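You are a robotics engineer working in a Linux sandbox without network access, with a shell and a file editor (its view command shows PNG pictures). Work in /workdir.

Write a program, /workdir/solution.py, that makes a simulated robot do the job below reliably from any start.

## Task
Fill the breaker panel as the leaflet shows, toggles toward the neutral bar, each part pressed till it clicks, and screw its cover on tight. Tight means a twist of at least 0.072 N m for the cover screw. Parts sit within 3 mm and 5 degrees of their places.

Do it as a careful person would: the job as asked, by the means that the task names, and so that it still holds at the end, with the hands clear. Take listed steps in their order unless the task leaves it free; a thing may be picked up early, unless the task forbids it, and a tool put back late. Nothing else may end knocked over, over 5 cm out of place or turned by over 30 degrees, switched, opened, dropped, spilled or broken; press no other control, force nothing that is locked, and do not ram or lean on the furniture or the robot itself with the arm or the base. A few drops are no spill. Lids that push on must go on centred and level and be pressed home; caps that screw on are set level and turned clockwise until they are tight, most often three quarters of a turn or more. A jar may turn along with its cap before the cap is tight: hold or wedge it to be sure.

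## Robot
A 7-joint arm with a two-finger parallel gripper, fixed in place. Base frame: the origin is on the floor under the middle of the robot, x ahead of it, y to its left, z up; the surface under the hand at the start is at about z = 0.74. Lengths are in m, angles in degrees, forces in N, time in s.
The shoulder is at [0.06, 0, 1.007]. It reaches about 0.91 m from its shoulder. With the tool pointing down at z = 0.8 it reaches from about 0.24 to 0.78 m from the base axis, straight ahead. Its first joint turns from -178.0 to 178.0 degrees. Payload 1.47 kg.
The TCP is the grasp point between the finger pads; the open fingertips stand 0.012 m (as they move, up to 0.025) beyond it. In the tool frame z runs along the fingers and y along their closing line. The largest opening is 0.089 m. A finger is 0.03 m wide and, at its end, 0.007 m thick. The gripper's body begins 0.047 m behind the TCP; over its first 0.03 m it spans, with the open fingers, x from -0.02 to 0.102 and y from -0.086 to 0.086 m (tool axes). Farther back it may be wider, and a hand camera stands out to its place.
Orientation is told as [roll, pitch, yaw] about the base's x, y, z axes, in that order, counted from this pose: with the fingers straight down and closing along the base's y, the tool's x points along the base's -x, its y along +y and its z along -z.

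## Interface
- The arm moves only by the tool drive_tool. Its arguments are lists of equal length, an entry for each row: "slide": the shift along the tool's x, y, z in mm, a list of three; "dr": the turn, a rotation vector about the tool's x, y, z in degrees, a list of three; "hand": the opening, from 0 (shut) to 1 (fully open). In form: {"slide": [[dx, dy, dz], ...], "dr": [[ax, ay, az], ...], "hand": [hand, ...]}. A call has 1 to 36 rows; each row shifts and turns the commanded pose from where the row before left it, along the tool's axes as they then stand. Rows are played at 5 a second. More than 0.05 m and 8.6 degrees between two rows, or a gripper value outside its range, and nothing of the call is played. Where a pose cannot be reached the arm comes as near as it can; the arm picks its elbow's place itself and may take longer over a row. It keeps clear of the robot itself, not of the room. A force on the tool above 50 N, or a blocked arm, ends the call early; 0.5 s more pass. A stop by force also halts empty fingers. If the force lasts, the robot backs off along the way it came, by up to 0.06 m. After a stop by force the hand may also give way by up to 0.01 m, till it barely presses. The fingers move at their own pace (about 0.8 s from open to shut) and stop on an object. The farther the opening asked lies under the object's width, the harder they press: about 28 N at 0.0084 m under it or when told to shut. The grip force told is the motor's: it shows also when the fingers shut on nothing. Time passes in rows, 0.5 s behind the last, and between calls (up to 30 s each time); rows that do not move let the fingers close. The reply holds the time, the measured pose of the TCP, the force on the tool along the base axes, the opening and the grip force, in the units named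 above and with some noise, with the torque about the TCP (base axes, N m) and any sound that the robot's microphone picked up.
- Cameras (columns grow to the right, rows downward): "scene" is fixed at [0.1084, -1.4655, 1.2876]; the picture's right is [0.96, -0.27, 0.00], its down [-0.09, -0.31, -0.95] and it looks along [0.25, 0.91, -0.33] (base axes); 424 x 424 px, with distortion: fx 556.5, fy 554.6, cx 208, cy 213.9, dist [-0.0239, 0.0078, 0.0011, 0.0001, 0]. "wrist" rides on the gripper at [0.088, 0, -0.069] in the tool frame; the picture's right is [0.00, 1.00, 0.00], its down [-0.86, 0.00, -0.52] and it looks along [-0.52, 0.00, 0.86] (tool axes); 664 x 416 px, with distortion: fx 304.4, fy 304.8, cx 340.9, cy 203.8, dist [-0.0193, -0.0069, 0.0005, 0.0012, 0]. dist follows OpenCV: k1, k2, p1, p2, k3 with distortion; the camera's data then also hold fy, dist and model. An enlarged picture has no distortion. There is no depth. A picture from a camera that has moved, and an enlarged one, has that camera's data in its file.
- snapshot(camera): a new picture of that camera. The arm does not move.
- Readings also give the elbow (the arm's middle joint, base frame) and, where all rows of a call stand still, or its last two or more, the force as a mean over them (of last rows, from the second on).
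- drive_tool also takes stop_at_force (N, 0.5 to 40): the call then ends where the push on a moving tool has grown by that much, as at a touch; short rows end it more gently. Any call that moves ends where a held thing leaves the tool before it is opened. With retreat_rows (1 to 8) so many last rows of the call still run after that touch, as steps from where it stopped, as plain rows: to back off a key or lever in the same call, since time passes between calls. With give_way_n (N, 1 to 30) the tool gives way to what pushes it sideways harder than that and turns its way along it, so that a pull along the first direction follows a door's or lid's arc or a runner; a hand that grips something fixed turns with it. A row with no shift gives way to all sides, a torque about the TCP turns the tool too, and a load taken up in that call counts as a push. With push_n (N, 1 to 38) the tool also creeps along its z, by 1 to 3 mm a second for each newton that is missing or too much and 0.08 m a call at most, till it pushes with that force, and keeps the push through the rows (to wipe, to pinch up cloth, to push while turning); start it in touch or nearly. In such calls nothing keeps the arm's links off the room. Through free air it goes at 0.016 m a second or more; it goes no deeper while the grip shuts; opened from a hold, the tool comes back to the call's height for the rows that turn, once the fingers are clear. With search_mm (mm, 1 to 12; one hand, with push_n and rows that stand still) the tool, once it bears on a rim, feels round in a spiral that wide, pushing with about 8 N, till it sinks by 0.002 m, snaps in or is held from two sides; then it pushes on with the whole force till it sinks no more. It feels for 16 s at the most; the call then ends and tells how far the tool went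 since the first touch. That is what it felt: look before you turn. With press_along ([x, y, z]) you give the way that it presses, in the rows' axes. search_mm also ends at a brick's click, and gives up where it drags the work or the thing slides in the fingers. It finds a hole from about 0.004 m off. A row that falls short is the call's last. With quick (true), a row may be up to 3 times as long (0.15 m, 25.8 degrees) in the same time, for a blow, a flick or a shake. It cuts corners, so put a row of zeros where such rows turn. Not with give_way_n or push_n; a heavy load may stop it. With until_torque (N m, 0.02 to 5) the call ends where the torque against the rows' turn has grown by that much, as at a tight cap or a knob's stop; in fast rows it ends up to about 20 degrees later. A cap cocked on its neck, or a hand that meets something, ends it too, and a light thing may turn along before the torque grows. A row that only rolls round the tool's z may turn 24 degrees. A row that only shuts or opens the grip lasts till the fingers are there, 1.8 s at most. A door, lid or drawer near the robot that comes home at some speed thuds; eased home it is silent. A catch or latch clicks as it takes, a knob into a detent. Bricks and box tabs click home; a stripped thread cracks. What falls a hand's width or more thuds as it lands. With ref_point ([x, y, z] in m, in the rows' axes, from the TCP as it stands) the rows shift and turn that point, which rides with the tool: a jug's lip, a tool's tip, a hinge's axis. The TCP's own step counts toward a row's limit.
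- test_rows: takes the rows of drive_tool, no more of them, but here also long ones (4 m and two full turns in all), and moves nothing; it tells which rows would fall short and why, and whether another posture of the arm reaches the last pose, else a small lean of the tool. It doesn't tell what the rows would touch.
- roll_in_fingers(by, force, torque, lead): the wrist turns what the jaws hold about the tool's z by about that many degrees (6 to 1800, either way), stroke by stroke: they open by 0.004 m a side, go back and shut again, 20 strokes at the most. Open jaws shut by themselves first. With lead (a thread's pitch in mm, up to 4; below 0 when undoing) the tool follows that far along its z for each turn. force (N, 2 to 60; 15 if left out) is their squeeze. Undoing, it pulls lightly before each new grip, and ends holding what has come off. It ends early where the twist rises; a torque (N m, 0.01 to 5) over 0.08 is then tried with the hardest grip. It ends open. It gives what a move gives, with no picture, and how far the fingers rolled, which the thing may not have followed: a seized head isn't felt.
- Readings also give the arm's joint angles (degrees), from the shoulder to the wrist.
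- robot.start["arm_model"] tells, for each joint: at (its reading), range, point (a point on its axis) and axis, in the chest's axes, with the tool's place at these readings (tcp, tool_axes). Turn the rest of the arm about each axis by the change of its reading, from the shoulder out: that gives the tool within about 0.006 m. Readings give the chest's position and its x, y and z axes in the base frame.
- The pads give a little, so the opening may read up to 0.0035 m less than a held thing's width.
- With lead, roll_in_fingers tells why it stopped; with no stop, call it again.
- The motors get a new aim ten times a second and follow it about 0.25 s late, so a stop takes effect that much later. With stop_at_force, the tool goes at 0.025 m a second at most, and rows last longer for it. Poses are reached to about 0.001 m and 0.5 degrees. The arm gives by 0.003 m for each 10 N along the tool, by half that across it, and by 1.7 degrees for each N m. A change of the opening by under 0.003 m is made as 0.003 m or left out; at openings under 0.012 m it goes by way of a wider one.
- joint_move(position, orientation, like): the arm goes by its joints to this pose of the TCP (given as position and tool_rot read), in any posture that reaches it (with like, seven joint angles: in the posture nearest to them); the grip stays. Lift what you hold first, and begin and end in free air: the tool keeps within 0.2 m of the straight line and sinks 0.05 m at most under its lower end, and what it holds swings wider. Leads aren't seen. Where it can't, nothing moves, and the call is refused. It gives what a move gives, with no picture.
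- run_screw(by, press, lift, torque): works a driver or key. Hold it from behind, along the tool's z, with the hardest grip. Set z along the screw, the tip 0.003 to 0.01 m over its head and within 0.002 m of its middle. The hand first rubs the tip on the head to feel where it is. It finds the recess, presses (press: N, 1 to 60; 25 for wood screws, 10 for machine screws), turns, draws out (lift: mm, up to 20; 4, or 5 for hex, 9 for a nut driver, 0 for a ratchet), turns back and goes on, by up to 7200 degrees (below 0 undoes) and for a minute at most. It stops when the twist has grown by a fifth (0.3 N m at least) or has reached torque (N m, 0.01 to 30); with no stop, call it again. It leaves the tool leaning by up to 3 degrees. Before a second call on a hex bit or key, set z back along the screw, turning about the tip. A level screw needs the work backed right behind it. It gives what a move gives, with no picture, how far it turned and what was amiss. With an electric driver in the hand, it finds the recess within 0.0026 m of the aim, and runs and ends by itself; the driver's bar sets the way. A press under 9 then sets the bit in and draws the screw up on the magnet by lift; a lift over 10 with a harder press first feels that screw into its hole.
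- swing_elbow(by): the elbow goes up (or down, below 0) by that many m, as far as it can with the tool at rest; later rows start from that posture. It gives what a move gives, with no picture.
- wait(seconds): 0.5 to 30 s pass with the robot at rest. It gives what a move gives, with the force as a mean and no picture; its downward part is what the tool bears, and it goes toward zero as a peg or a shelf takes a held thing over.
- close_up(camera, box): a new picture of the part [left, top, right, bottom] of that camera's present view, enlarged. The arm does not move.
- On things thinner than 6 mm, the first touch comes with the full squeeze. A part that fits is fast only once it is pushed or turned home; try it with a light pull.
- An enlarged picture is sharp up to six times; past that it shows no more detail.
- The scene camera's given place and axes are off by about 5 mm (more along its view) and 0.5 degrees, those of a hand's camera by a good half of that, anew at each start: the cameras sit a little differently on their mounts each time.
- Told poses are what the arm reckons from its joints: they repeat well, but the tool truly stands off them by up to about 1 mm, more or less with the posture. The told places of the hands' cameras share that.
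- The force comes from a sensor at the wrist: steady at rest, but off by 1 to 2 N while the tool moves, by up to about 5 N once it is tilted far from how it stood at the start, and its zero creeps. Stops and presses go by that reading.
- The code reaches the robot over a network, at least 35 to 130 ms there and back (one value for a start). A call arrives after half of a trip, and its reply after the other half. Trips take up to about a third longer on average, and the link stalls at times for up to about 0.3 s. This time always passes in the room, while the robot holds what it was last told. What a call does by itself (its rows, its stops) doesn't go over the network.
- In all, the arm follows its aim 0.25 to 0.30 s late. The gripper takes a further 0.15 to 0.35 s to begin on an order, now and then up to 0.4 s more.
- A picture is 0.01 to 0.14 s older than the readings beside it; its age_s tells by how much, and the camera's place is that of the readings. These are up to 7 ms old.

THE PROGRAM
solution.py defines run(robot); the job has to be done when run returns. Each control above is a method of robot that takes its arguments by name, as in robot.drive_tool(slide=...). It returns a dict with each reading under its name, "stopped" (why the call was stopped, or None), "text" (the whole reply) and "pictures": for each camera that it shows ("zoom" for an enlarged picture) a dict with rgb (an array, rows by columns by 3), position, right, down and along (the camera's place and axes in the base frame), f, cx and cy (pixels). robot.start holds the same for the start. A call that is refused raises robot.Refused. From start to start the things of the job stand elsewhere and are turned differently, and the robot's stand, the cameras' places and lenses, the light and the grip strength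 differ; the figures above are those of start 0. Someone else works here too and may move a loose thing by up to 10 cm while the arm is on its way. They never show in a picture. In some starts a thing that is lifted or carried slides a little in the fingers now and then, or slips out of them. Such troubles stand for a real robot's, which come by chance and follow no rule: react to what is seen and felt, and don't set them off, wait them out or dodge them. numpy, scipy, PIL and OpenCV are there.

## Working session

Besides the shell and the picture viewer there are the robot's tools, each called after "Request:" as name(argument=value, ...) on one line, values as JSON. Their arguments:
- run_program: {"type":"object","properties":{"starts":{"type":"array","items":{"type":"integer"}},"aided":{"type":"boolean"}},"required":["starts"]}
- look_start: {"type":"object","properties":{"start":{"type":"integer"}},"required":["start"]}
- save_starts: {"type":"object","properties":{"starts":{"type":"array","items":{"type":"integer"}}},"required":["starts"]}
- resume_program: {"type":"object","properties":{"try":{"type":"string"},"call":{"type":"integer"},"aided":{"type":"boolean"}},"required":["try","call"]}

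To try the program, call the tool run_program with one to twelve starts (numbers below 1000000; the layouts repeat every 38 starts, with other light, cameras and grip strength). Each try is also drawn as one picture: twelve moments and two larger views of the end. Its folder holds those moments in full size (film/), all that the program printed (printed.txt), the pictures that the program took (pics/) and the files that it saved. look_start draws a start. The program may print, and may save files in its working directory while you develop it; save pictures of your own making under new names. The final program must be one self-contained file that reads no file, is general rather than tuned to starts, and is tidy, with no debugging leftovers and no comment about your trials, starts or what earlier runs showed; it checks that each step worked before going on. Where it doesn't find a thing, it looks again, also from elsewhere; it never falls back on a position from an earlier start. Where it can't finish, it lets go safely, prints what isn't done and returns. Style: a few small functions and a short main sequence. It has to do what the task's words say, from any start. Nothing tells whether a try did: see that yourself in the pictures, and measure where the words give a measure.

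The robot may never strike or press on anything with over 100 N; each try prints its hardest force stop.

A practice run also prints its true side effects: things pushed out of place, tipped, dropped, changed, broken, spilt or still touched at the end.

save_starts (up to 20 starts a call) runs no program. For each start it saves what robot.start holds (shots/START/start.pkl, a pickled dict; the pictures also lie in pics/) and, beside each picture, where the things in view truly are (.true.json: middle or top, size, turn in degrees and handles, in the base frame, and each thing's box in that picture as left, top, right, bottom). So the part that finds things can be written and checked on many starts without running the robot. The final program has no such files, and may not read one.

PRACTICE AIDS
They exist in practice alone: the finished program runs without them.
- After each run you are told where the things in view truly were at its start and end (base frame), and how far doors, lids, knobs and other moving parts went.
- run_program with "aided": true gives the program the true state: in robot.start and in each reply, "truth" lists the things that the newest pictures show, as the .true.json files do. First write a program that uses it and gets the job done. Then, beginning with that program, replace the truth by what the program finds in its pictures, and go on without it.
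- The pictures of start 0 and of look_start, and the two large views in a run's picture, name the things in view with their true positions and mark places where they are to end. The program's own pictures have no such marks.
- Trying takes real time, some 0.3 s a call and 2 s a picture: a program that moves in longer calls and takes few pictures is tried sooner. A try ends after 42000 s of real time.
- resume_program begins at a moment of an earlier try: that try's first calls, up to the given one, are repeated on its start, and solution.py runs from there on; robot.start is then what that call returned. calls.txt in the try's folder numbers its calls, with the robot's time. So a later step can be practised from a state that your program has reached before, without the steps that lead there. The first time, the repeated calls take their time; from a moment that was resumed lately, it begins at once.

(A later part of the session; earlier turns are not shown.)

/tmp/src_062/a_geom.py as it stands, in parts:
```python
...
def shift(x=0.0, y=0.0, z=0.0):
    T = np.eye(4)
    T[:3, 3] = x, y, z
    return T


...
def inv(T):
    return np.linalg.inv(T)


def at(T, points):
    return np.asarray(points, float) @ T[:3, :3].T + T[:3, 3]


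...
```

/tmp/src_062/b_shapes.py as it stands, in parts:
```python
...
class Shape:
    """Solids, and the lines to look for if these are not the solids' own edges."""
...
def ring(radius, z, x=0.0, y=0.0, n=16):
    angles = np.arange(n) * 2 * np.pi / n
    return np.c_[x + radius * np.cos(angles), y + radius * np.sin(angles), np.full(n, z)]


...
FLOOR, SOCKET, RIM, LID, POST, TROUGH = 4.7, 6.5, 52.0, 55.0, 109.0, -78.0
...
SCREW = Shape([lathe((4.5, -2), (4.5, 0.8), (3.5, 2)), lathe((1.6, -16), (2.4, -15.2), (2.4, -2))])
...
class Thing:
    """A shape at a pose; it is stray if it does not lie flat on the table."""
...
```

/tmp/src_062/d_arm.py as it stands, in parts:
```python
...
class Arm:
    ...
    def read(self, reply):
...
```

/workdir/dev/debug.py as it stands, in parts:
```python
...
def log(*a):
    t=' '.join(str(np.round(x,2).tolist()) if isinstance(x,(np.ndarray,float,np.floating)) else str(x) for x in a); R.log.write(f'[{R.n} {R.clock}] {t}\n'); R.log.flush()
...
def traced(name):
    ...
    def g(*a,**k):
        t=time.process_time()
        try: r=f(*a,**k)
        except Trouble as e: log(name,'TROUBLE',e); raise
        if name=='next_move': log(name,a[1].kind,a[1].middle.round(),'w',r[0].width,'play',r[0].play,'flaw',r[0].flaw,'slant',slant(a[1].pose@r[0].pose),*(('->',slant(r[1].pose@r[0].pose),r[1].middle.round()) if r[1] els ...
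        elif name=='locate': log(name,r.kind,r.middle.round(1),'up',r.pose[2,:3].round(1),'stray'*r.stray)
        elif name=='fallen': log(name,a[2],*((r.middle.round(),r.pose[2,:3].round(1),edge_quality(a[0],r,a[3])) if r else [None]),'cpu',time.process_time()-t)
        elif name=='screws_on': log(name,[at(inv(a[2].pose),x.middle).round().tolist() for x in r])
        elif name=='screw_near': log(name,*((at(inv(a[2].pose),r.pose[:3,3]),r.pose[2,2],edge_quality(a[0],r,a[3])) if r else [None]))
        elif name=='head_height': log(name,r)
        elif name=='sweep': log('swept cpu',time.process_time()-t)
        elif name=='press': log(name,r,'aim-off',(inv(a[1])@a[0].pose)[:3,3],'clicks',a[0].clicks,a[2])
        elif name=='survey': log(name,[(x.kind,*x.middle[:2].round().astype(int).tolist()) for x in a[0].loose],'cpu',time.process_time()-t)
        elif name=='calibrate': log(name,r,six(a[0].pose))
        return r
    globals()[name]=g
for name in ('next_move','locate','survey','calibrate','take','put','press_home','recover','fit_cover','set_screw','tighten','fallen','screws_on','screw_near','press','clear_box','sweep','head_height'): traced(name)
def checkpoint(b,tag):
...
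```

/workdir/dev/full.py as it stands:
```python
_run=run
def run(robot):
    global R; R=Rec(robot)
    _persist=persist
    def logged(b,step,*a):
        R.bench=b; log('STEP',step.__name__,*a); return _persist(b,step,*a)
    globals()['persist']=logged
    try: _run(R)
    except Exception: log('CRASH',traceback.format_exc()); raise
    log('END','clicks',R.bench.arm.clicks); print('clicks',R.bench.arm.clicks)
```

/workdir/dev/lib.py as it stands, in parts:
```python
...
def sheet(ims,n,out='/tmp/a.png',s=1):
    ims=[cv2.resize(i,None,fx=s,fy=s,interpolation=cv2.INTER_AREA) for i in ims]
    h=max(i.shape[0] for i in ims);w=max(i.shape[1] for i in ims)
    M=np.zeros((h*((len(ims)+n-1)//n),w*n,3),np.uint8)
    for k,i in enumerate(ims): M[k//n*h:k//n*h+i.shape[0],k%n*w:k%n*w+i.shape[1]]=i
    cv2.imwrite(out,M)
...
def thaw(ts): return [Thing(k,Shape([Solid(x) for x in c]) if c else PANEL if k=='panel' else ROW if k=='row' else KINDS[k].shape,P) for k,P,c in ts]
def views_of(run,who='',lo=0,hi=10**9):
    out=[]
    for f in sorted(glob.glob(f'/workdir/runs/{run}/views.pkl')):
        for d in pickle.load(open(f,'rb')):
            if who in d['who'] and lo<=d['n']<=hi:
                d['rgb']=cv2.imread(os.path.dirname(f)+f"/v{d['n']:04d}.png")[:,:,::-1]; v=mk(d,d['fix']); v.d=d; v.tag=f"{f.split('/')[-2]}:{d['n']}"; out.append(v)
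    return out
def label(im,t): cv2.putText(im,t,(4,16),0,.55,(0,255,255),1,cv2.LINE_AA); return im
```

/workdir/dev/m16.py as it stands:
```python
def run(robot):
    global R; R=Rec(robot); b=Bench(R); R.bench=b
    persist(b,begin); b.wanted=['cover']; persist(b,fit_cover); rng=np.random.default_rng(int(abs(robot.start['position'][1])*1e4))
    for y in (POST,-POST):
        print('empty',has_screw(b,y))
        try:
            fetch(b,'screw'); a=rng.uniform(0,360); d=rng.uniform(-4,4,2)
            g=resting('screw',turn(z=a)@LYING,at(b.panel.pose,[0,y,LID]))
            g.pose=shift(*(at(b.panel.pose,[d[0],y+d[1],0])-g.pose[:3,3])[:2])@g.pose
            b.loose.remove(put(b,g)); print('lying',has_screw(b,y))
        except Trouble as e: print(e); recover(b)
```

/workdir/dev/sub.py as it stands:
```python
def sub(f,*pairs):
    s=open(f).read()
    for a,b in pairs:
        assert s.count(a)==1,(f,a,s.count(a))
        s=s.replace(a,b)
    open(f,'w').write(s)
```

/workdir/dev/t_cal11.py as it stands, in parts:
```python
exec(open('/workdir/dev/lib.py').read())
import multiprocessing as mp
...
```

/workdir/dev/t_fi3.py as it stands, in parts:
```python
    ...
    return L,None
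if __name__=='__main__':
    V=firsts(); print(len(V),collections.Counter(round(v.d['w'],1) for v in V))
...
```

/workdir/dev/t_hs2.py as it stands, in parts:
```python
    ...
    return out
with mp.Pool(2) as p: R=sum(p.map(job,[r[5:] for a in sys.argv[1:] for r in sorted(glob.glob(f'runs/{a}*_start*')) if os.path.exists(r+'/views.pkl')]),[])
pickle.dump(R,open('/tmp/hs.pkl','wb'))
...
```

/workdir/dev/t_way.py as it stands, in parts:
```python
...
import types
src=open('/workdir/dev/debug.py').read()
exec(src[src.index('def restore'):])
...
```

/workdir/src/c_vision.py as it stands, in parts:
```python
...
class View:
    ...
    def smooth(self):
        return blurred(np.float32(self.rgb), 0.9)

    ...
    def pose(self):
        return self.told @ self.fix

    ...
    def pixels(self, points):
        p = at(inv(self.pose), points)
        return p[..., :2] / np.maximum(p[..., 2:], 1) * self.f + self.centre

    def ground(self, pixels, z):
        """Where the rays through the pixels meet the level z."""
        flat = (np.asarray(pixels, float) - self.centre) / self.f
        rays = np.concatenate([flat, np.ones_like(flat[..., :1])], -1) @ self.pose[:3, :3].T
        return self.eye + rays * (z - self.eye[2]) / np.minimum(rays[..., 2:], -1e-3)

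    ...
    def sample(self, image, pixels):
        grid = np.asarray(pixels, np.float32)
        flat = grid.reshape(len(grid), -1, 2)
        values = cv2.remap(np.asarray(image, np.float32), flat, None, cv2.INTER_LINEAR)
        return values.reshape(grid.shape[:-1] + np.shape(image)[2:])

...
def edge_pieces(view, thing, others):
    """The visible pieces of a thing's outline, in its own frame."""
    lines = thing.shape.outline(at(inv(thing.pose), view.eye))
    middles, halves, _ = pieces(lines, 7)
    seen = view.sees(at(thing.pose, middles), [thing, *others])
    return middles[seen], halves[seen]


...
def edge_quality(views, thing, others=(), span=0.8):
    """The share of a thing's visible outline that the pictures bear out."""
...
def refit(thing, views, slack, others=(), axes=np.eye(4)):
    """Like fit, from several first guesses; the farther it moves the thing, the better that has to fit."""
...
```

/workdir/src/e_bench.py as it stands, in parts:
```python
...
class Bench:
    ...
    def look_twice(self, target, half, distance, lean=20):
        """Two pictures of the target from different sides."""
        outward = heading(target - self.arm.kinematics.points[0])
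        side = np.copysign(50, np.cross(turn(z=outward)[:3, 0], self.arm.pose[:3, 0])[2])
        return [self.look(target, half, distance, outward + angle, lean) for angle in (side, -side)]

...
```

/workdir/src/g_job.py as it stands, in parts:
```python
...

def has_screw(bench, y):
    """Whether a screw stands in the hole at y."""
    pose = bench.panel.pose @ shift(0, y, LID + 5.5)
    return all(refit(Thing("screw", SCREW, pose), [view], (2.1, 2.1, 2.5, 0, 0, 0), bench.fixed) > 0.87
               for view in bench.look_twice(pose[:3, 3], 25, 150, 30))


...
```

```bash
cd /workdir; grep -n "def screw_near" -A34 src/c_vision.py; cat > dev/t_hs3.py <<'E'
exec(open('/workdir/dev/lib.py').read())
import multiprocessing as mp
def cases(run):
    V=views_of(run,'has_screw'); 
    for a,b in zip(V[::2],V[1::2]):
        T=thaw(b.d['things']); y=np.sign(at(inv(T[1].pose),b.ground(b.size/2,800))[1])*POST
        yield a,b,T,T[1].pose@shift(0,y,LID+5.5)
def job(run):
    out=[]
    for a,b,T,P in cases(run):
        fixed=[t for t in T if t.kind not in('screw','clutter')]; r=[]; ims=[]
        t=Thing('screw',SCREW,P); r.append(refit(t,[a,b],(2.1,2.1,2.5,0,0,0),fixed))
        for v in(a,b):
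            t=Thing('screw',SCREW,P); q=refit(t,[v],(2.1,2.1,2.5,0,0,0),fixed); r+=[q,edge_quality([v],t,fixed,.3)]
            im=np.ascontiguousarray(v.rgb[:,:,::-1]); m,hh=edge_pieces(v,t,fixed)
            for p,p2 in zip(v.pixels(at(t.pose,m-hh)),v.pixels(at(t.pose,m+hh))): cv2.line(im,tuple((p*16).round().astype(int)),tuple((p2*16).round().astype(int)),(0,255,0),1,cv2.LINE_AA,4)
            c=v.pixels(P[:3,3]); ims.append(cv2.resize(cv2.getRectSubPix(im,(280,280),(float(c[0]),float(c[1]))),(200,200)))
        out.append((b.tag,np.round(r,2).tolist(),np.hstack(ims)))
    return out
if __name__=='__main__':
    with mp.Pool(2) as p: R=sum(p.map(job,[r[5:] for a in sys.argv[1:] for r in sorted(glob.glob(f'runs/{a}*'))]),[])
    for r in R: print(r[0],[round(x,2) for x in r[1]])
    sheet([label(r[-1],r[0]) for r in R],4)
E
python3 dev/t_hs3.py 063 062_start236 062_start231
```

```text
409:def screw_near(views, guess, panel, known):
410-    """The screw near a guess whose outline fits best and that neither floats nor sinks in, or None."""
411-    best, most = None, 0.58 if guess.stray else 0.62
412-    for screw, axes in rough_screws(views, guess, panel, known):
413-        lies = screw.pose[2, 2] > -0.5
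414-        quality = refit(screw, views, (1.5, 1.5, 2 * guess.stray, 0, 18 * guess.stray * lies, 6 * lies), known, axes)
415-        off = clearance(screw, known) * guess.stray
416-        quality -= 0.02 * abs(off) + 0.06 * max(0, guess.lowest - screw.lowest - 1)
417-        if quality > most:
418-            best, most = Thing("screw", SCREW, shift(z=max(0, -off)) @ screw.pose, guess.stray), quality
419-        if most > 0.83:
420-            break
421-    return best
422-
423-
424-class Chart:
425-    """A level grid of cells for views from above; rows run along its frame's y, columns along x."""
426-
427-    def __init__(self, pose, x, y, cell):
428-        self.pose, self.cell = pose @ shift(x[0], y[0]), cell
429-        xs, ys = np.meshgrid(np.arange(0, x[1] - x[0], cell), np.arange(0, y[1] - y[0], cell))
430-        self.points = at(self.pose, np.dstack([xs, ys, 0 * xs]))
431-
432-    def cells(self, points):
433-        return at(inv(self.pose), points)[..., :2] / self.cell
434-
435-    def draw(self, views, image_of):
436-        """Takes each cell from the view that looks most steeply onto it; also tells which were seen."""
437-        chart, nearest = None, np.full(self.points.shape[:2], np.inf)
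438-        for view in views:
439-            pixels = view.pixels(self.points)
440-            values = view.sample(image_of(view), pixels)
441-            off = np.linalg.norm((self.points - view.eye)[..., :2], axis=2)
442-            take = (view.sample(view.free, pixels) > 0.99) & (off < nearest)
443-            chart = np.zeros_like(values) if chart is None else chart
063_start228:53 [0.76, 0.58, 0.51, 0.52, 0.32]
063_start228:89 [0.88, 0.89, 0.73, 0.83, 0.71]
063_start228:93 [0.66, 1.0, 1.0, 0.43, 0.24]
063_start229:82 [1.0, 0.71, 0.61, 0.58, 0.34]
063_start229:104 [0.86, 0.97, 0.64, 0.87, 0.74]
063_start229:108 [0.69, 0.6, 0.51, 0.75, 0.66]
063_start233:52 [1.0, 0.47, 0.29, 0.63, 0.32]
063_start233:73 [0.95, 0.98, 0.78, 0.92, 0.82]
063_start233:77 [1.0, 0.51, 0.26, 0.37, 0.2]
063_start233:98 [0.96, 0.92, 0.74, 0.9, 0.73]
063_start234:52 [0.53, 0.42, 0.25, 0.43, 0.28]
063_start234:72 [0.86, 0.92, 0.58, 0.93, 0.86]
063_start234:76 [0.75, 0.61, 0.5, 0.46, 0.3]
062_start236:1170 [0.84, 0.97, 0.89, 1.0, 1.0]
062_start231:497 [0.98, 0.96, 0.81, 0.99, 0.99]
062_start231:1017 [0.99, 1.0, 0.98, 0.99, 0.94]
062_start231:1021 [0.96, 0.98, 0.78, 0.99, 0.97]
062_start231:1238 [0.98, 1.0, 0.99, 0.98, 0.95]
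062_start231:1421 [1.0, 1.0, 0.96, 1.0, 0.75]
```

View /tmp/a.png

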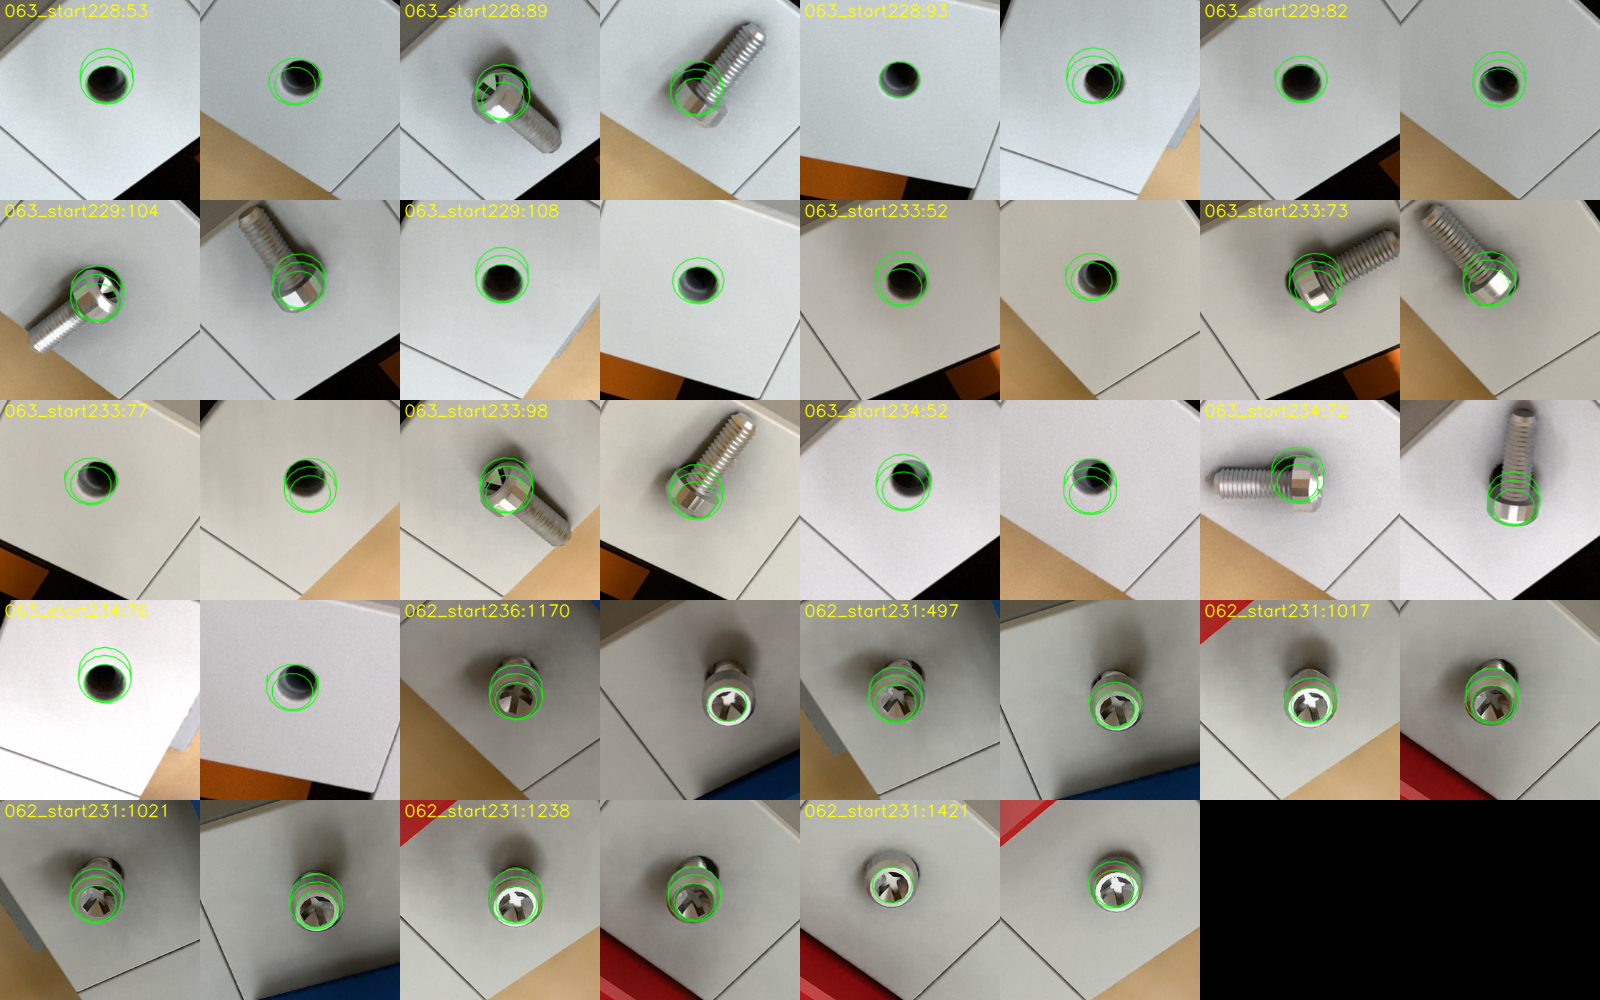

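```bash
cd /workdir; cat > dev/t_hs4.py <<'E'
exec(open('/workdir/dev/t_hs3.py').read().rsplit("\nif __name__",1)[0])
HEAD=Shape(SCREW.solids[:1])
def job(run):
    out=[]
    for a,b,T,P in cases(run):
        r=[]
        for v in(a,b):
            t=Thing('screw',HEAD,P); q=refit(t,[v],(2.5,2.5,0,0,0,0))
            g=np.log(v.sample(v.smooth[...,1],v.pixels(at(P,ring(11.5,-3,n=120))))+12)
            r+=[q,np.abs(g-np.roll(g,1)).max(),np.linalg.norm(t.pose[:2,3]-P[:2,3])]
        out.append((b.tag,*np.round(r,2).tolist()))
    return out
with mp.Pool(2) as p: R=sum(p.map(job,[r[5:] for a in sys.argv[1:] for r in sorted(glob.glob(f'runs/{a}*_start*')) if os.path.exists(r+'/views.pkl')]),[])
pos=[r for r in R if not r[0].startswith('063')]; A=np.array([r[1:] for r in pos]); print(len(A),'\n',np.percentile(A,[0,1,5,50,95,99,100],axis=0).round(2))
for r in R:
    if r[0].startswith('063') or min(r[1],r[4])<.88 or max(r[2],r[5])>.12: print(r[0],*[round(x,2) for x in r[1:]])
E
time python3 dev/t_hs4.py 046 048 049 05 062 063
```

```text
254 
 [[0.92 0.02 0.08 0.9  0.02 0.13]
 [0.95 0.02 0.16 0.92 0.02 0.15]
 [0.96 0.03 0.29 0.95 0.03 0.28]
 [0.99 0.04 0.96 0.98 0.04 0.96]
 [1.   0.07 2.66 1.   0.08 2.34]
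 [1.   0.09 3.51 1.   0.1  3.7 ]
 [1.   0.09 3.99 1.   0.23 4.7 ]]
059_start194:856 0.99 0.04 3.07 0.9 0.23 2.86
063_start228:53 0.58 0.02 4.2 0.58 0.02 5.32
063_start228:89 0.93 0.62 0.92 0.82 0.55 1.0
063_start228:93 0.54 0.02 4.93 0.56 0.02 4.56
063_start229:82 0.58 0.02 4.41 0.57 0.02 4.18
063_start229:104 0.92 0.54 0.54 0.88 0.75 3.07
063_start229:108 0.59 0.02 4.28 0.56 0.01 4.18
063_start233:52 0.43 0.02 4.24 0.32 0.01 2.62
063_start233:73 0.97 0.32 3.58 0.92 0.18 4.09
063_start233:77 0.34 0.02 2.55 0.41 0.02 4.4
063_start233:98 0.96 0.52 2.32 0.93 0.62 1.7
063_start234:52 0.5 0.02 4.1 0.47 0.02 4.15
063_start234:72 0.9 0.53 3.98 0.92 0.2 2.33
063_start234:76 0.56 0.02 4.38 0.59 0.04 4.44
real	1m6.412s
user	2m4.150s
sys	0m2.067s
```

```bash
cd /workdir; cat > /tmp/e.py <<'E'
exec(open('/workdir/dev/sub.py').read())
sub('src/g_job.py',('''def has_screw(bench, y):
    """Whether a screw stands in the hole at y."""
    pose = bench.panel.pose @ shift(0, y, LID + 5.5)
    return all(refit(Thing("screw", SCREW, pose), [view], (2.1, 2.1, 2.5, 0, 0, 0), bench.fixed) > 0.87
               for view in bench.look_twice(pose[:3, 3], 25, 150, 30))
''','''def has_screw(bench, y):
    """Whether a screw stands in the hole at y."""
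    pose = bench.panel.pose @ shift(0, y, LID + 5.5)
    return all(shows_head(view, pose) for view in bench.look_twice(pose[:3, 3], 25, 150, 30))
'''))
sub('src/c_vision.py',('''class Chart:''','''def shows_head(view, pose):
    """Whether a view shows a screw's head near a pose, with no shank lying beside it."""
    round_it = np.log(view.sample(view.smooth[..., 1], view.pixels(at(pose, ring(11.5, -3, n=120)))) + 12)
    return (np.abs(round_it - np.roll(round_it, 1)).max() < 0.25
            and refit(Thing("screw", Shape(SCREW.solids[:1]), pose), [view], (2.5, 2.5, 0, 0, 0, 0)) > 0.78)


class Chart:'''))
sub('dev/debug.py',("'sweep','head_height'): traced","'sweep','head_height','has_screw'): traced"),("elif name=='head_height': log","elif name in('head_height','has_screw'): log"))
E
python3 /tmp/e.py; ./build.sh dev/debug.py dev/full.py; rm -rf /tmp/src_064; cp -r src /tmp/src_064
```

```text
(no output)
```

Request:
run_program(starts=[236,231,208,235,237,238,239,240,241,242])

```text
start 236: the program ran to its end; ended at 1843 s after 879 calls; force stops 0; side effects: none; picture: runs/064_start236/film.png
truly, at the start (base frame, m): panel cover middle [0.659, 0.361, 0.75], turned -82.0 degrees; fifteen amp breaker middle [0.675, -0.058, 0.752], turned -27.0 degrees; twenty amp breaker middle [0.322, -0.317, 0.752], turned 14.0 degrees; thirty amp breaker middle [0.381, -0.473, 0.752], turned 62.0 degrees; blank filler middle [0.379, -0.16, 0.752], turned -158.0 degrees; twenty amp breaker middle [0.483, -0.324, 0.752], turned -13.0 degrees; fifteen amp breaker middle [0.332, -0.064, 0.752], turned 2.0 degrees; twenty amp breaker middle [0.356, 0.048, 0.776], turned -153.0 degrees; neutral bar middle [0.592, 0.169, 0.746], turned 154.0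 degrees; cover screw middle [0.462, -0.186, 0.743], turned -84.0 degrees; cover screw middle [0.493, -0.034, 0.748], turned -26.0 degrees
truly, at the end (base frame, m): panel cover middle [0.51, -0.031, 0.802], turned -90.0 degrees; fifteen amp breaker middle [0.535, -0.081, 0.782], turned -90.0 degrees; twenty amp breaker middle [0.535, -0.055, 0.782], turned -90.0 degrees; thirty amp breaker middle [0.535, -0.005, 0.782], turned -90.0 degrees; blank filler middle [0.535, -0.03, 0.777], turned -90.0 degrees; twenty amp breaker middle [0.535, -0.106, 0.782], turned -91.0 degrees; fifteen amp breaker middle [0.535, 0.046, 0.782], turned -90.0 degrees; twenty amp breaker middle [0.535, 0.021, 0.782], turned -90.0 degrees; cover screw middle [0.535, 0.079, 0.79], turned 63.0 degrees; cover screw middle [0.535, -0.139, 0.79], turned -94.0 degrees; cross screwdriver middle [0.672, -0.338, 0.755], turned -88.0 degrees; breaker panel leaflet middle [0.835, -0.052, 0.873], turned -91.0 degrees
The panel is filled and closed.
clicks 8

start 231: the program ran to its end; ended at 1801 s after 920 calls; force stops 0; side effects: none; picture: runs/064_start231/film.png
truly, at the start (base frame, m): panel cover middle [0.084, 0.614, 0.75], turned 137.0 degrees; fifteen amp breaker middle [0.488, 0.514, 0.752], turned 9.0 degrees; twenty amp breaker middle [0.403, 0.256, 0.752], turned -61.0 degrees; thirty amp breaker middle [0.554, 0.277, 0.752], turned -174.0 degrees; blank filler middle [0.268, 0.324, 0.77], turned 42.0 degrees; twenty amp breaker middle [0.737, 0.12, 0.752], turned -153.0 degrees; fifteen amp breaker middle [0.516, 0.14, 0.752], turned -121.0 degrees; twenty amp breaker middle [0.322, 0.209, 0.752], turned 89.0 degrees; neutral bar middle [0.312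, 0.673, 0.746], turned -41.0 degrees; cover screw middle [0.473, 0.208, 0.743], turned -79.0 degrees
truly, at the end (base frame, m): panel cover middle [0.347, 0.446, 0.802], turned -45.0 degrees; fifteen amp breaker middle [0.4, 0.427, 0.782], turned -45.0 degrees; twenty amp breaker middle [0.382, 0.445, 0.782], turned -45.0 degrees; thirty amp breaker middle [0.346, 0.481, 0.782], turned -45.0 degrees; blank filler middle [0.364, 0.463, 0.777], turned -45.0 degrees; twenty amp breaker middle [0.418, 0.409, 0.782], turned -45.0 degrees; fifteen amp breaker middle [0.31, 0.517, 0.782], turned -45.0 degrees; twenty amp breaker middle [0.328, 0.499, 0.782], turned -45.0 degrees; cover screw middle [0.441, 0.386, 0.79], turned -14.0 degrees; cover screw middle [0.287, 0.54, 0.79], turned 132.0 degrees; cross screwdriver middle [0.663, 0.326, 0.755], turned -51.0 degrees; breaker panel leaflet middle [0.598, 0.658, 0.873], turned -49.0 degrees
Trouble: no screw part is in sight.
The panel is filled and closed.
clicks 8

start 208: the program ran to its end; ended at 2325 s after 1088 calls; force stops 0; side effects: none; picture: runs/064_start208/film.png
truly, at the start (base frame, m): panel cover middle [0.392, 0.247, 0.75], turned -101.0 degrees; fifteen amp breaker middle [0.607, -0.169, 0.752], turned -50.0 degrees; twenty amp breaker middle [0.294, -0.029, 0.752], turned 86.0 degrees; thirty amp breaker middle [0.298, -0.168, 0.752], turned 61.0 degrees; blank filler middle [0.288, -0.562, 0.752], turned 28.0 degrees; twenty amp breaker middle [0.611, -0.551, 0.752], turned -25.0 degrees; fifteen amp breaker middle [0.296, -0.439, 0.752], turned -5.0 degrees; twenty amp breaker middle [0.333, -0.299, 0.752], turned 101.0 degrees; neutral bar middle [0.594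, 0.1, 0.746], turned 36.0 degrees; cover screw middle [0.395, -0.245, 0.743], turned 157.0 degrees; breaker panel leaflet middle [0.781, -0.09, 0.873], turned -91.0 degrees; cross screwdriver middle [0.539, -0.351, 0.755], turned -67.0 degrees
truly, at the end (base frame, m): panel cover middle [0.461, -0.08, 0.802], turned -90.0 degrees; fifteen amp breaker middle [0.485, -0.131, 0.782], turned -90.0 degrees; twenty amp breaker middle [0.485, -0.029, 0.782], turned -90.0 degrees; thirty amp breaker middle [0.485, -0.055, 0.782], turned -90.0 degrees; blank filler middle [0.485, -0.08, 0.777], turned -90.0 degrees; twenty amp breaker middle [0.485, -0.156, 0.782], turned -90.0 degrees; fifteen amp breaker middle [0.485, -0.004, 0.782], turned -90.0 degrees; twenty amp breaker middle [0.485, -0.105, 0.782], turned -90.0 degrees; cover screw middle [0.485, -0.189, 0.79], turned -117.0 degrees; cover screw middle [0.485, 0.029, 0.79], turned 97.0 degrees; cross screwdriver middle [0.539, -0.351, 0.755], turned -67.0 degrees; breaker panel leaflet middle [0.781, -0.09, 0.873], turned -91.0 degrees
Trouble: the fingers missed the bar part.
Trouble: the bar part has slipped out.
Trouble: the bar part has slipped out.
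Trouble: the bar part did not come down as it should.
Trouble: something is in the way to the blue part.
Trouble: the blue part has slipped out.
The panel is filled and closed.
clicks 8

start 235: the program ran to its end; ended at 2101 s after 1053 calls; force stops 0; side effects: none; picture: runs/064_start235/film.png
truly, at the start (base frame, m): panel cover middle [0.135, 0.647, 0.75], turned 169.0 degrees; fifteen amp breaker middle [0.824, 0.153, 0.752], turned -114.0 degrees; twenty amp breaker middle [0.243, 0.31, 0.752], turned -161.0 degrees; thirty amp breaker middle [0.467, 0.209, 0.752], turned -151.0 degrees; blank filler middle [0.707, 0.003, 0.752], turned 59.0 degrees; twenty amp breaker middle [0.536, 0.14, 0.752], turned 137.0 degrees; fifteen amp breaker middle [0.505, 0.017, 0.752], turned 15.0 degrees; twenty amp breaker middle [0.412, 0.105, 0.752], turned 114.0 degrees; neutral bar middle [0.423, 0.602, 0.746], turned -22.0 degrees; cover screw middle [0.674, 0.097, 0.743], turned -124.0 degrees; cover screw middle [0.526, 0.301, 0.743], turned -28.0 degrees; cross screwdriver middle [0.666, 0.322, 0.755], turned -51.0 degrees; breaker panel leaflet middle [0.649, 0.591, 0.873], turned -43.0 degrees
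truly, at the end (base frame, m): panel cover middle [0.382, 0.411, 0.802], turned -45.0 degrees; fifteen amp breaker middle [0.435, 0.392, 0.782], turned -45.0 degrees; twenty amp breaker middle [0.364, 0.464, 0.782], turned -45.0 degrees; thirty amp breaker middle [0.382, 0.446, 0.782], turned -45.0 degrees; blank filler middle [0.4, 0.428, 0.777], turned -45.0 degrees; twenty amp breaker middle [0.453, 0.374, 0.782], turned -45.0 degrees; fifteen amp breaker middle [0.346, 0.482, 0.782], turned -45.0 degrees; twenty amp breaker middle [0.417, 0.41, 0.782], turned -45.0 degrees; cover screw middle [0.477, 0.351, 0.79], turned -87.0 degrees; cover screw middle [0.322, 0.505, 0.79], turned 126.0 degrees; cross screwdriver middle [0.666, 0.322, 0.755], turned -51.0 degrees; breaker panel leaflet middle [0.649, 0.591, 0.873], turned -43.0 degrees
Trouble: the green part has slipped out.
Trouble: the white part has slipped out.
Trouble: the blue part has slipped out.
Trouble: the blue part has slipped out.
Trouble: the red part has slipped out.
Trouble: the red part has slipped out.
The panel is filled and closed.
clicks 8

start 237: the program ran to its end; ended at 1798 s after 888 calls; force stops 0; side effects: none; picture: runs/064_start237/film.png
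truly, at the start (base frame, m): panel cover middle [0.453, 0.23, 0.75], turned -179.0 degrees; fifteen amp breaker middle [0.624, -0.488, 0.752], turned 89.0 degrees; twenty amp breaker middle [0.347, 0.041, 0.752], turned 47.0 degrees; thirty amp breaker middle [0.401, -0.44, 0.752], turned 23.0 degrees; blank filler middle [0.493, -0.224, 0.77], turned -93.0 degrees; twenty amp breaker middle [0.334, -0.432, 0.752], turned 103.0 degrees; fifteen amp breaker middle [0.33, -0.081, 0.752], turned 108.0 degrees; twenty amp breaker middle [0.671, -0.021, 0.752], turned -144.0 degrees; neutral bar middle [0.656, 0.196, 0.746], turned -163.0 degrees; cover screw middle [0.659, -0.231, 0.744], turned -164.0 degrees; cover screw middle [0.352, -0.196, 0.743], turned -169.0 degrees; cross screwdriver middle [0.596, -0.289, 0.755], turned -86.0 degrees
truly, at the end (base frame, m): panel cover middle [0.509, -0.03, 0.802], turned -90.0 degrees; fifteen amp breaker middle [0.535, -0.081, 0.782], turned -90.0 degrees; twenty amp breaker middle [0.535, 0.021, 0.782], turned -90.0 degrees; thirty amp breaker middle [0.535, -0.005, 0.782], turned -90.0 degrees; blank filler middle [0.535, -0.03, 0.777], turned -90.0 degrees; twenty amp breaker middle [0.535, -0.055, 0.782], turned -90.0 degrees; fifteen amp breaker middle [0.535, 0.046, 0.782], turned -90.0 degrees; twenty amp breaker middle [0.535, -0.106, 0.782], turned -90.0 degrees; cover screw middle [0.535, 0.079, 0.79], turned 84.0 degrees; cover screw middle [0.535, -0.139, 0.79], turned -177.0 degrees; cross screwdriver middle [0.596, -0.289, 0.755], turned -86.0 degrees; breaker panel leaflet middle [0.843, -0.093, 0.873], turned -94.0 degrees
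Trouble: the fingers missed the screw part.
The panel is filled and closed.
clicks 8

start 238: the program ran to its end; ended at 2415 s after 1031 calls; force stops 0; side effects: none; picture: runs/064_start238/film.png
truly, at the start (base frame, m): panel cover middle [0.517, 0.369, 0.75], turned -96.0 degrees; fifteen amp breaker middle [0.289, 0.042, 0.752], turned 108.0 degrees; twenty amp breaker middle [0.455, -0.187, 0.752], turned 57.0 degrees; thirty amp breaker middle [0.385, -0.448, 0.752], turned 100.0 degrees; blank filler middle [0.374, -0.296, 0.752], turned -58.0 degrees; twenty amp breaker middle [0.265, -0.262, 0.752], turned -70.0 degrees; fifteen amp breaker middle [0.478, -0.291, 0.752], turned -13.0 degrees; twenty amp breaker middle [0.271, -0.102, 0.752], turned 157.0 degrees; neutral bar middle [0.616, 0.162, 0.746], turned 55.0 degrees; cover screw middle [0.59, -0.361, 0.743], turned 151.0 degrees; cover screw middle [0.346, -0.383, 0.743], turned 73.0 degrees
truly, at the end (base frame, m): panel cover middle [0.46, 0.02, 0.802], turned -90.0 degrees; fifteen amp breaker middle [0.485, 0.096, 0.782], turned -90.0 degrees; twenty amp breaker middle [0.485, -0.056, 0.782], turned -90.0 degrees; thirty amp breaker middle [0.485, 0.045, 0.782], turned -90.0 degrees; blank filler middle [0.485, 0.02, 0.777], turned 90.0 degrees; twenty amp breaker middle [0.485, -0.005, 0.782], turned -90.0 degrees; fifteen amp breaker middle [0.485, -0.031, 0.782], turned -90.0 degrees; twenty amp breaker middle [0.485, 0.071, 0.782], turned -90.0 degrees; cover screw middle [0.485, -0.089, 0.79], turned -93.0 degrees; cover screw middle [0.485, 0.129, 0.79], turned 100.0 degrees; cross screwdriver middle [0.617, -0.219, 0.755], turned -88.0 degrees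; breaker panel leaflet middle [0.781, -0.032, 0.873], turned -95.0 degrees
Trouble: the bar part has slipped out.
Trouble: the bar part is not where it was.
Trouble: no bar part is in sight.
Trouble: no bar part is in sight.
Trouble: the blue part has slipped out.
The panel is filled and closed.
clicks 8

start 239: the program ran to its end; ended at 2044 s after 1044 calls; force stops 0; side effects: none; picture: runs/064_start239/film.png
truly, at the start (base frame, m): panel cover middle [0.458, 0.433, 0.75], turned 109.0 degrees; fifteen amp breaker middle [0.432, -0.271, 0.752], turned 16.0 degrees; twenty amp breaker middle [0.57, -0.486, 0.752], turned 151.0 degrees; thirty amp breaker middle [0.449, -0.497, 0.752], turned 148.0 degrees; blank filler middle [0.362, -0.118, 0.752], turned 47.0 degrees; twenty amp breaker middle [0.319, -0.287, 0.752], turned 103.0 degrees; fifteen amp breaker middle [0.366, 0.129, 0.752], turned -116.0 degrees; twenty amp breaker middle [0.658, 0.005, 0.752], turned -170.0 degrees; neutral bar middle [0.632, 0.23, 0.746], turned -139.0 degrees; cover screw middle [0.297, -0.016, 0.743], turned 175.0 degrees; cover screw middle [0.594, -0.315, 0.743], turned 4.0 degrees; cross screwdriver middle [0.674, -0.215, 0.755], turned -97.0 degrees
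truly, at the end (base frame, m): panel cover middle [0.51, 0.021, 0.802], turned -90.0 degrees; fifteen amp breaker middle [0.535, -0.031, 0.782], turned -90.0 degrees; twenty amp breaker middle [0.535, -0.056, 0.782], turned -90.0 degrees; thirty amp breaker middle [0.535, 0.045, 0.782], turned -90.0 degrees; blank filler middle [0.535, 0.02, 0.777], turned 90.0 degrees; twenty amp breaker middle [0.535, 0.071, 0.782], turned -90.0 degrees; fifteen amp breaker middle [0.535, 0.096, 0.782], turned -90.0 degrees; twenty amp breaker middle [0.535, -0.005, 0.782], turned -90.0 degrees; cover screw middle [0.535, 0.129, 0.79], turned 97.0 degrees; cover screw middle [0.535, -0.089, 0.79], turned -87.0 degrees; cross screwdriver middle [0.674, -0.215, 0.755], turned -97.0 degrees; breaker panel leaflet middle [0.843, -0.075, 0.873], turned -86.0 degrees
Trouble: the red part has slipped out.
Trouble: the red part has slipped out.
Trouble: something is in the way to the red part.
Trouble: something is in the way to the red part.
Trouble: the blue part has slipped out.
The panel is filled and closed.
clicks 8

start 240: the program ran to its end; ended at 2082 s after 1008 calls; force stops 0; side effects: none; picture: runs/064_start240/film.png
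truly, at the start (base frame, m): panel cover middle [0.229, 0.689, 0.75], turned -30.0 degrees; fifteen amp breaker middle [0.354, 0.339, 0.752], turned 23.0 degrees; twenty amp breaker middle [0.643, 0.299, 0.752], turned -91.0 degrees; thirty amp breaker middle [0.831, 0.098, 0.752], turned 158.0 degrees; blank filler middle [0.52, 0.207, 0.752], turned -35.0 degrees; twenty amp breaker middle [0.717, -0.006, 0.752], turned -1.0 degrees; fifteen amp breaker middle [0.601, 0.112, 0.752], turned 109.0 degrees; twenty amp breaker middle [0.417, 0.248, 0.752], turned 29.0 degrees; neutral bar middle [0.489, 0.638, 0.746], turned -175.0 degrees; cover screw middle [0.67, 0.184, 0.743], turned 145.0 degrees
truly, at the end (base frame, m): panel cover middle [0.488, 0.446, 0.802], turned -45.0 degrees; fifteen amp breaker middle [0.452, 0.517, 0.782], turned -45.0 degrees; twenty amp breaker middle [0.524, 0.445, 0.782], turned -45.0 degrees; thirty amp breaker middle [0.488, 0.481, 0.782], turned -45.0 degrees; blank filler middle [0.506, 0.463, 0.777], turned -45.0 degrees; twenty amp breaker middle [0.56, 0.409, 0.782], turned -45.0 degrees; fifteen amp breaker middle [0.542, 0.427, 0.782], turned -45.0 degrees; twenty amp breaker middle [0.47, 0.499, 0.782], turned -45.0 degrees; cover screw middle [0.583, 0.386, 0.79], turned 6.0 degrees; cover screw middle [0.429, 0.54, 0.79], turned 161.0 degrees; cross screwdriver middle [0.737, 0.408, 0.755], turned -34.0 degrees; breaker panel leaflet middle [0.674, 0.691, 0.873], turned -43.0 degrees
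Trouble: the screw part could not be gripped where it lay.
Trouble: the screw part could not be gripped where it lay.
The panel is filled and closed.
clicks 8

start 241: the program ran to its end; ended at 1934 s after 960 calls; force stops 0; side effects: none; picture: runs/064_start241/film.png
truly, at the start (base frame, m): panel cover middle [0.11, 0.619, 0.75], turned 117.0 degrees; fifteen amp breaker middle [0.517, 0.081, 0.752], turned -32.0 degrees; twenty amp breaker middle [0.279, 0.324, 0.752], turned 45.0 degrees; thirty amp breaker middle [0.588, -0.028, 0.752], turned 59.0 degrees; blank filler middle [0.38, 0.209, 0.752], turned -172.0 degrees; twenty amp breaker middle [0.619, 0.191, 0.752], turned -171.0 degrees; fifteen amp breaker middle [0.808, 0.06, 0.752], turned 82.0 degrees; twenty amp breaker middle [0.48, 0.192, 0.752], turned -45.0 degrees; neutral bar middle [0.399, 0.722, 0.746], turned 88.0 degrees; cover screw middle [0.628, 0.03, 0.743], turned -172.0 degrees; cover screw middle [0.601, 0.05, 0.743], turned -121.0 degrees
truly, at the end (base frame, m): panel cover middle [0.417, 0.376, 0.802], turned -45.0 degrees; fifteen amp breaker middle [0.381, 0.446, 0.782], turned -45.0 degrees; twenty amp breaker middle [0.399, 0.428, 0.782], turned -45.0 degrees; thirty amp breaker middle [0.417, 0.41, 0.782], turned -45.0 degrees; blank filler middle [0.435, 0.392, 0.777], turned 135.0 degrees; twenty amp breaker middle [0.489, 0.338, 0.782], turned -45.0 degrees; fifteen amp breaker middle [0.471, 0.356, 0.782], turned -45.0 degrees; twenty amp breaker middle [0.453, 0.374, 0.782], turned -45.0 degrees; cover screw middle [0.358, 0.469, 0.79], turned 160.0 degrees; cover screw middle [0.512, 0.315, 0.79], turned -45.0 degrees; cross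 screwdriver middle [0.678, 0.277, 0.755], turned -56.0 degrees; breaker panel leaflet middle [0.641, 0.562, 0.873], turned -44.0 degrees
Trouble: the red part has slipped out.
Trouble: the red part has slipped out.
Trouble: the blue part has slipped out.
Trouble: the cover part has slipped out.
The panel is filled and closed.
clicks 8

start 242: the program ran to its end; ended at 1968 s after 990 calls; force stops 0; side effects: none; picture: runs/064_start242/film.png
truly, at the start (base frame, m): panel cover middle [0.419, 0.232, 0.75], turned 174.0 degrees; fifteen amp breaker middle [0.287, -0.204, 0.752], turned 124.0 degrees; twenty amp breaker middle [0.29, -0.08, 0.752], turned 30.0 degrees; thirty amp breaker middle [0.397, -0.448, 0.776], turned -176.0 degrees; blank filler middle [0.423, -0.36, 0.752], turned 91.0 degrees; twenty amp breaker middle [0.277, -0.465, 0.752], turned -122.0 degrees; fifteen amp breaker middle [0.299, -0.267, 0.752], turned -97.0 degrees; twenty amp breaker middle [0.424, -0.664, 0.752], turned 111.0 degrees; neutral bar middle [0.589, 0.07, 0.746], turned 93.0 degrees; cover screw middle [0.497, -0.183, 0.749], turned 108.0 degrees; cover screw middle [0.324, -0.346, 0.743], turned -59.0 degrees; cross screwdriver middle [0.574, -0.42, 0.755], turned -83.0 degrees
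truly, at the end (base frame, m): panel cover middle [0.461, -0.13, 0.802], turned -90.0 degrees; fifteen amp breaker middle [0.485, -0.054, 0.782], turned -90.0 degrees; twenty amp breaker middle [0.485, -0.079, 0.782], turned -90.0 degrees; thirty amp breaker middle [0.485, -0.105, 0.782], turned -90.0 degrees; blank filler middle [0.485, -0.13, 0.777], turned 90.0 degrees; twenty amp breaker middle [0.485, -0.155, 0.782], turned -90.0 degrees; fifteen amp breaker middle [0.485, -0.181, 0.782], turned -90.0 degrees; twenty amp breaker middle [0.485, -0.206, 0.782], turned -90.0 degrees; cover screw middle [0.485, -0.239, 0.79], turned 73.0 degrees; cover screw middle [0.485, -0.021, 0.79], turned 67.0 degrees; cross screwdriver middle [0.574, -0.42, 0.755], turned -83.0 degrees; breaker panel leaflet middle [0.731, -0.181, 0.873], turned -91.0 degrees
Trouble: the screw part could not be gripped where it lay.
The panel is filled and closed.
clicks 8
```

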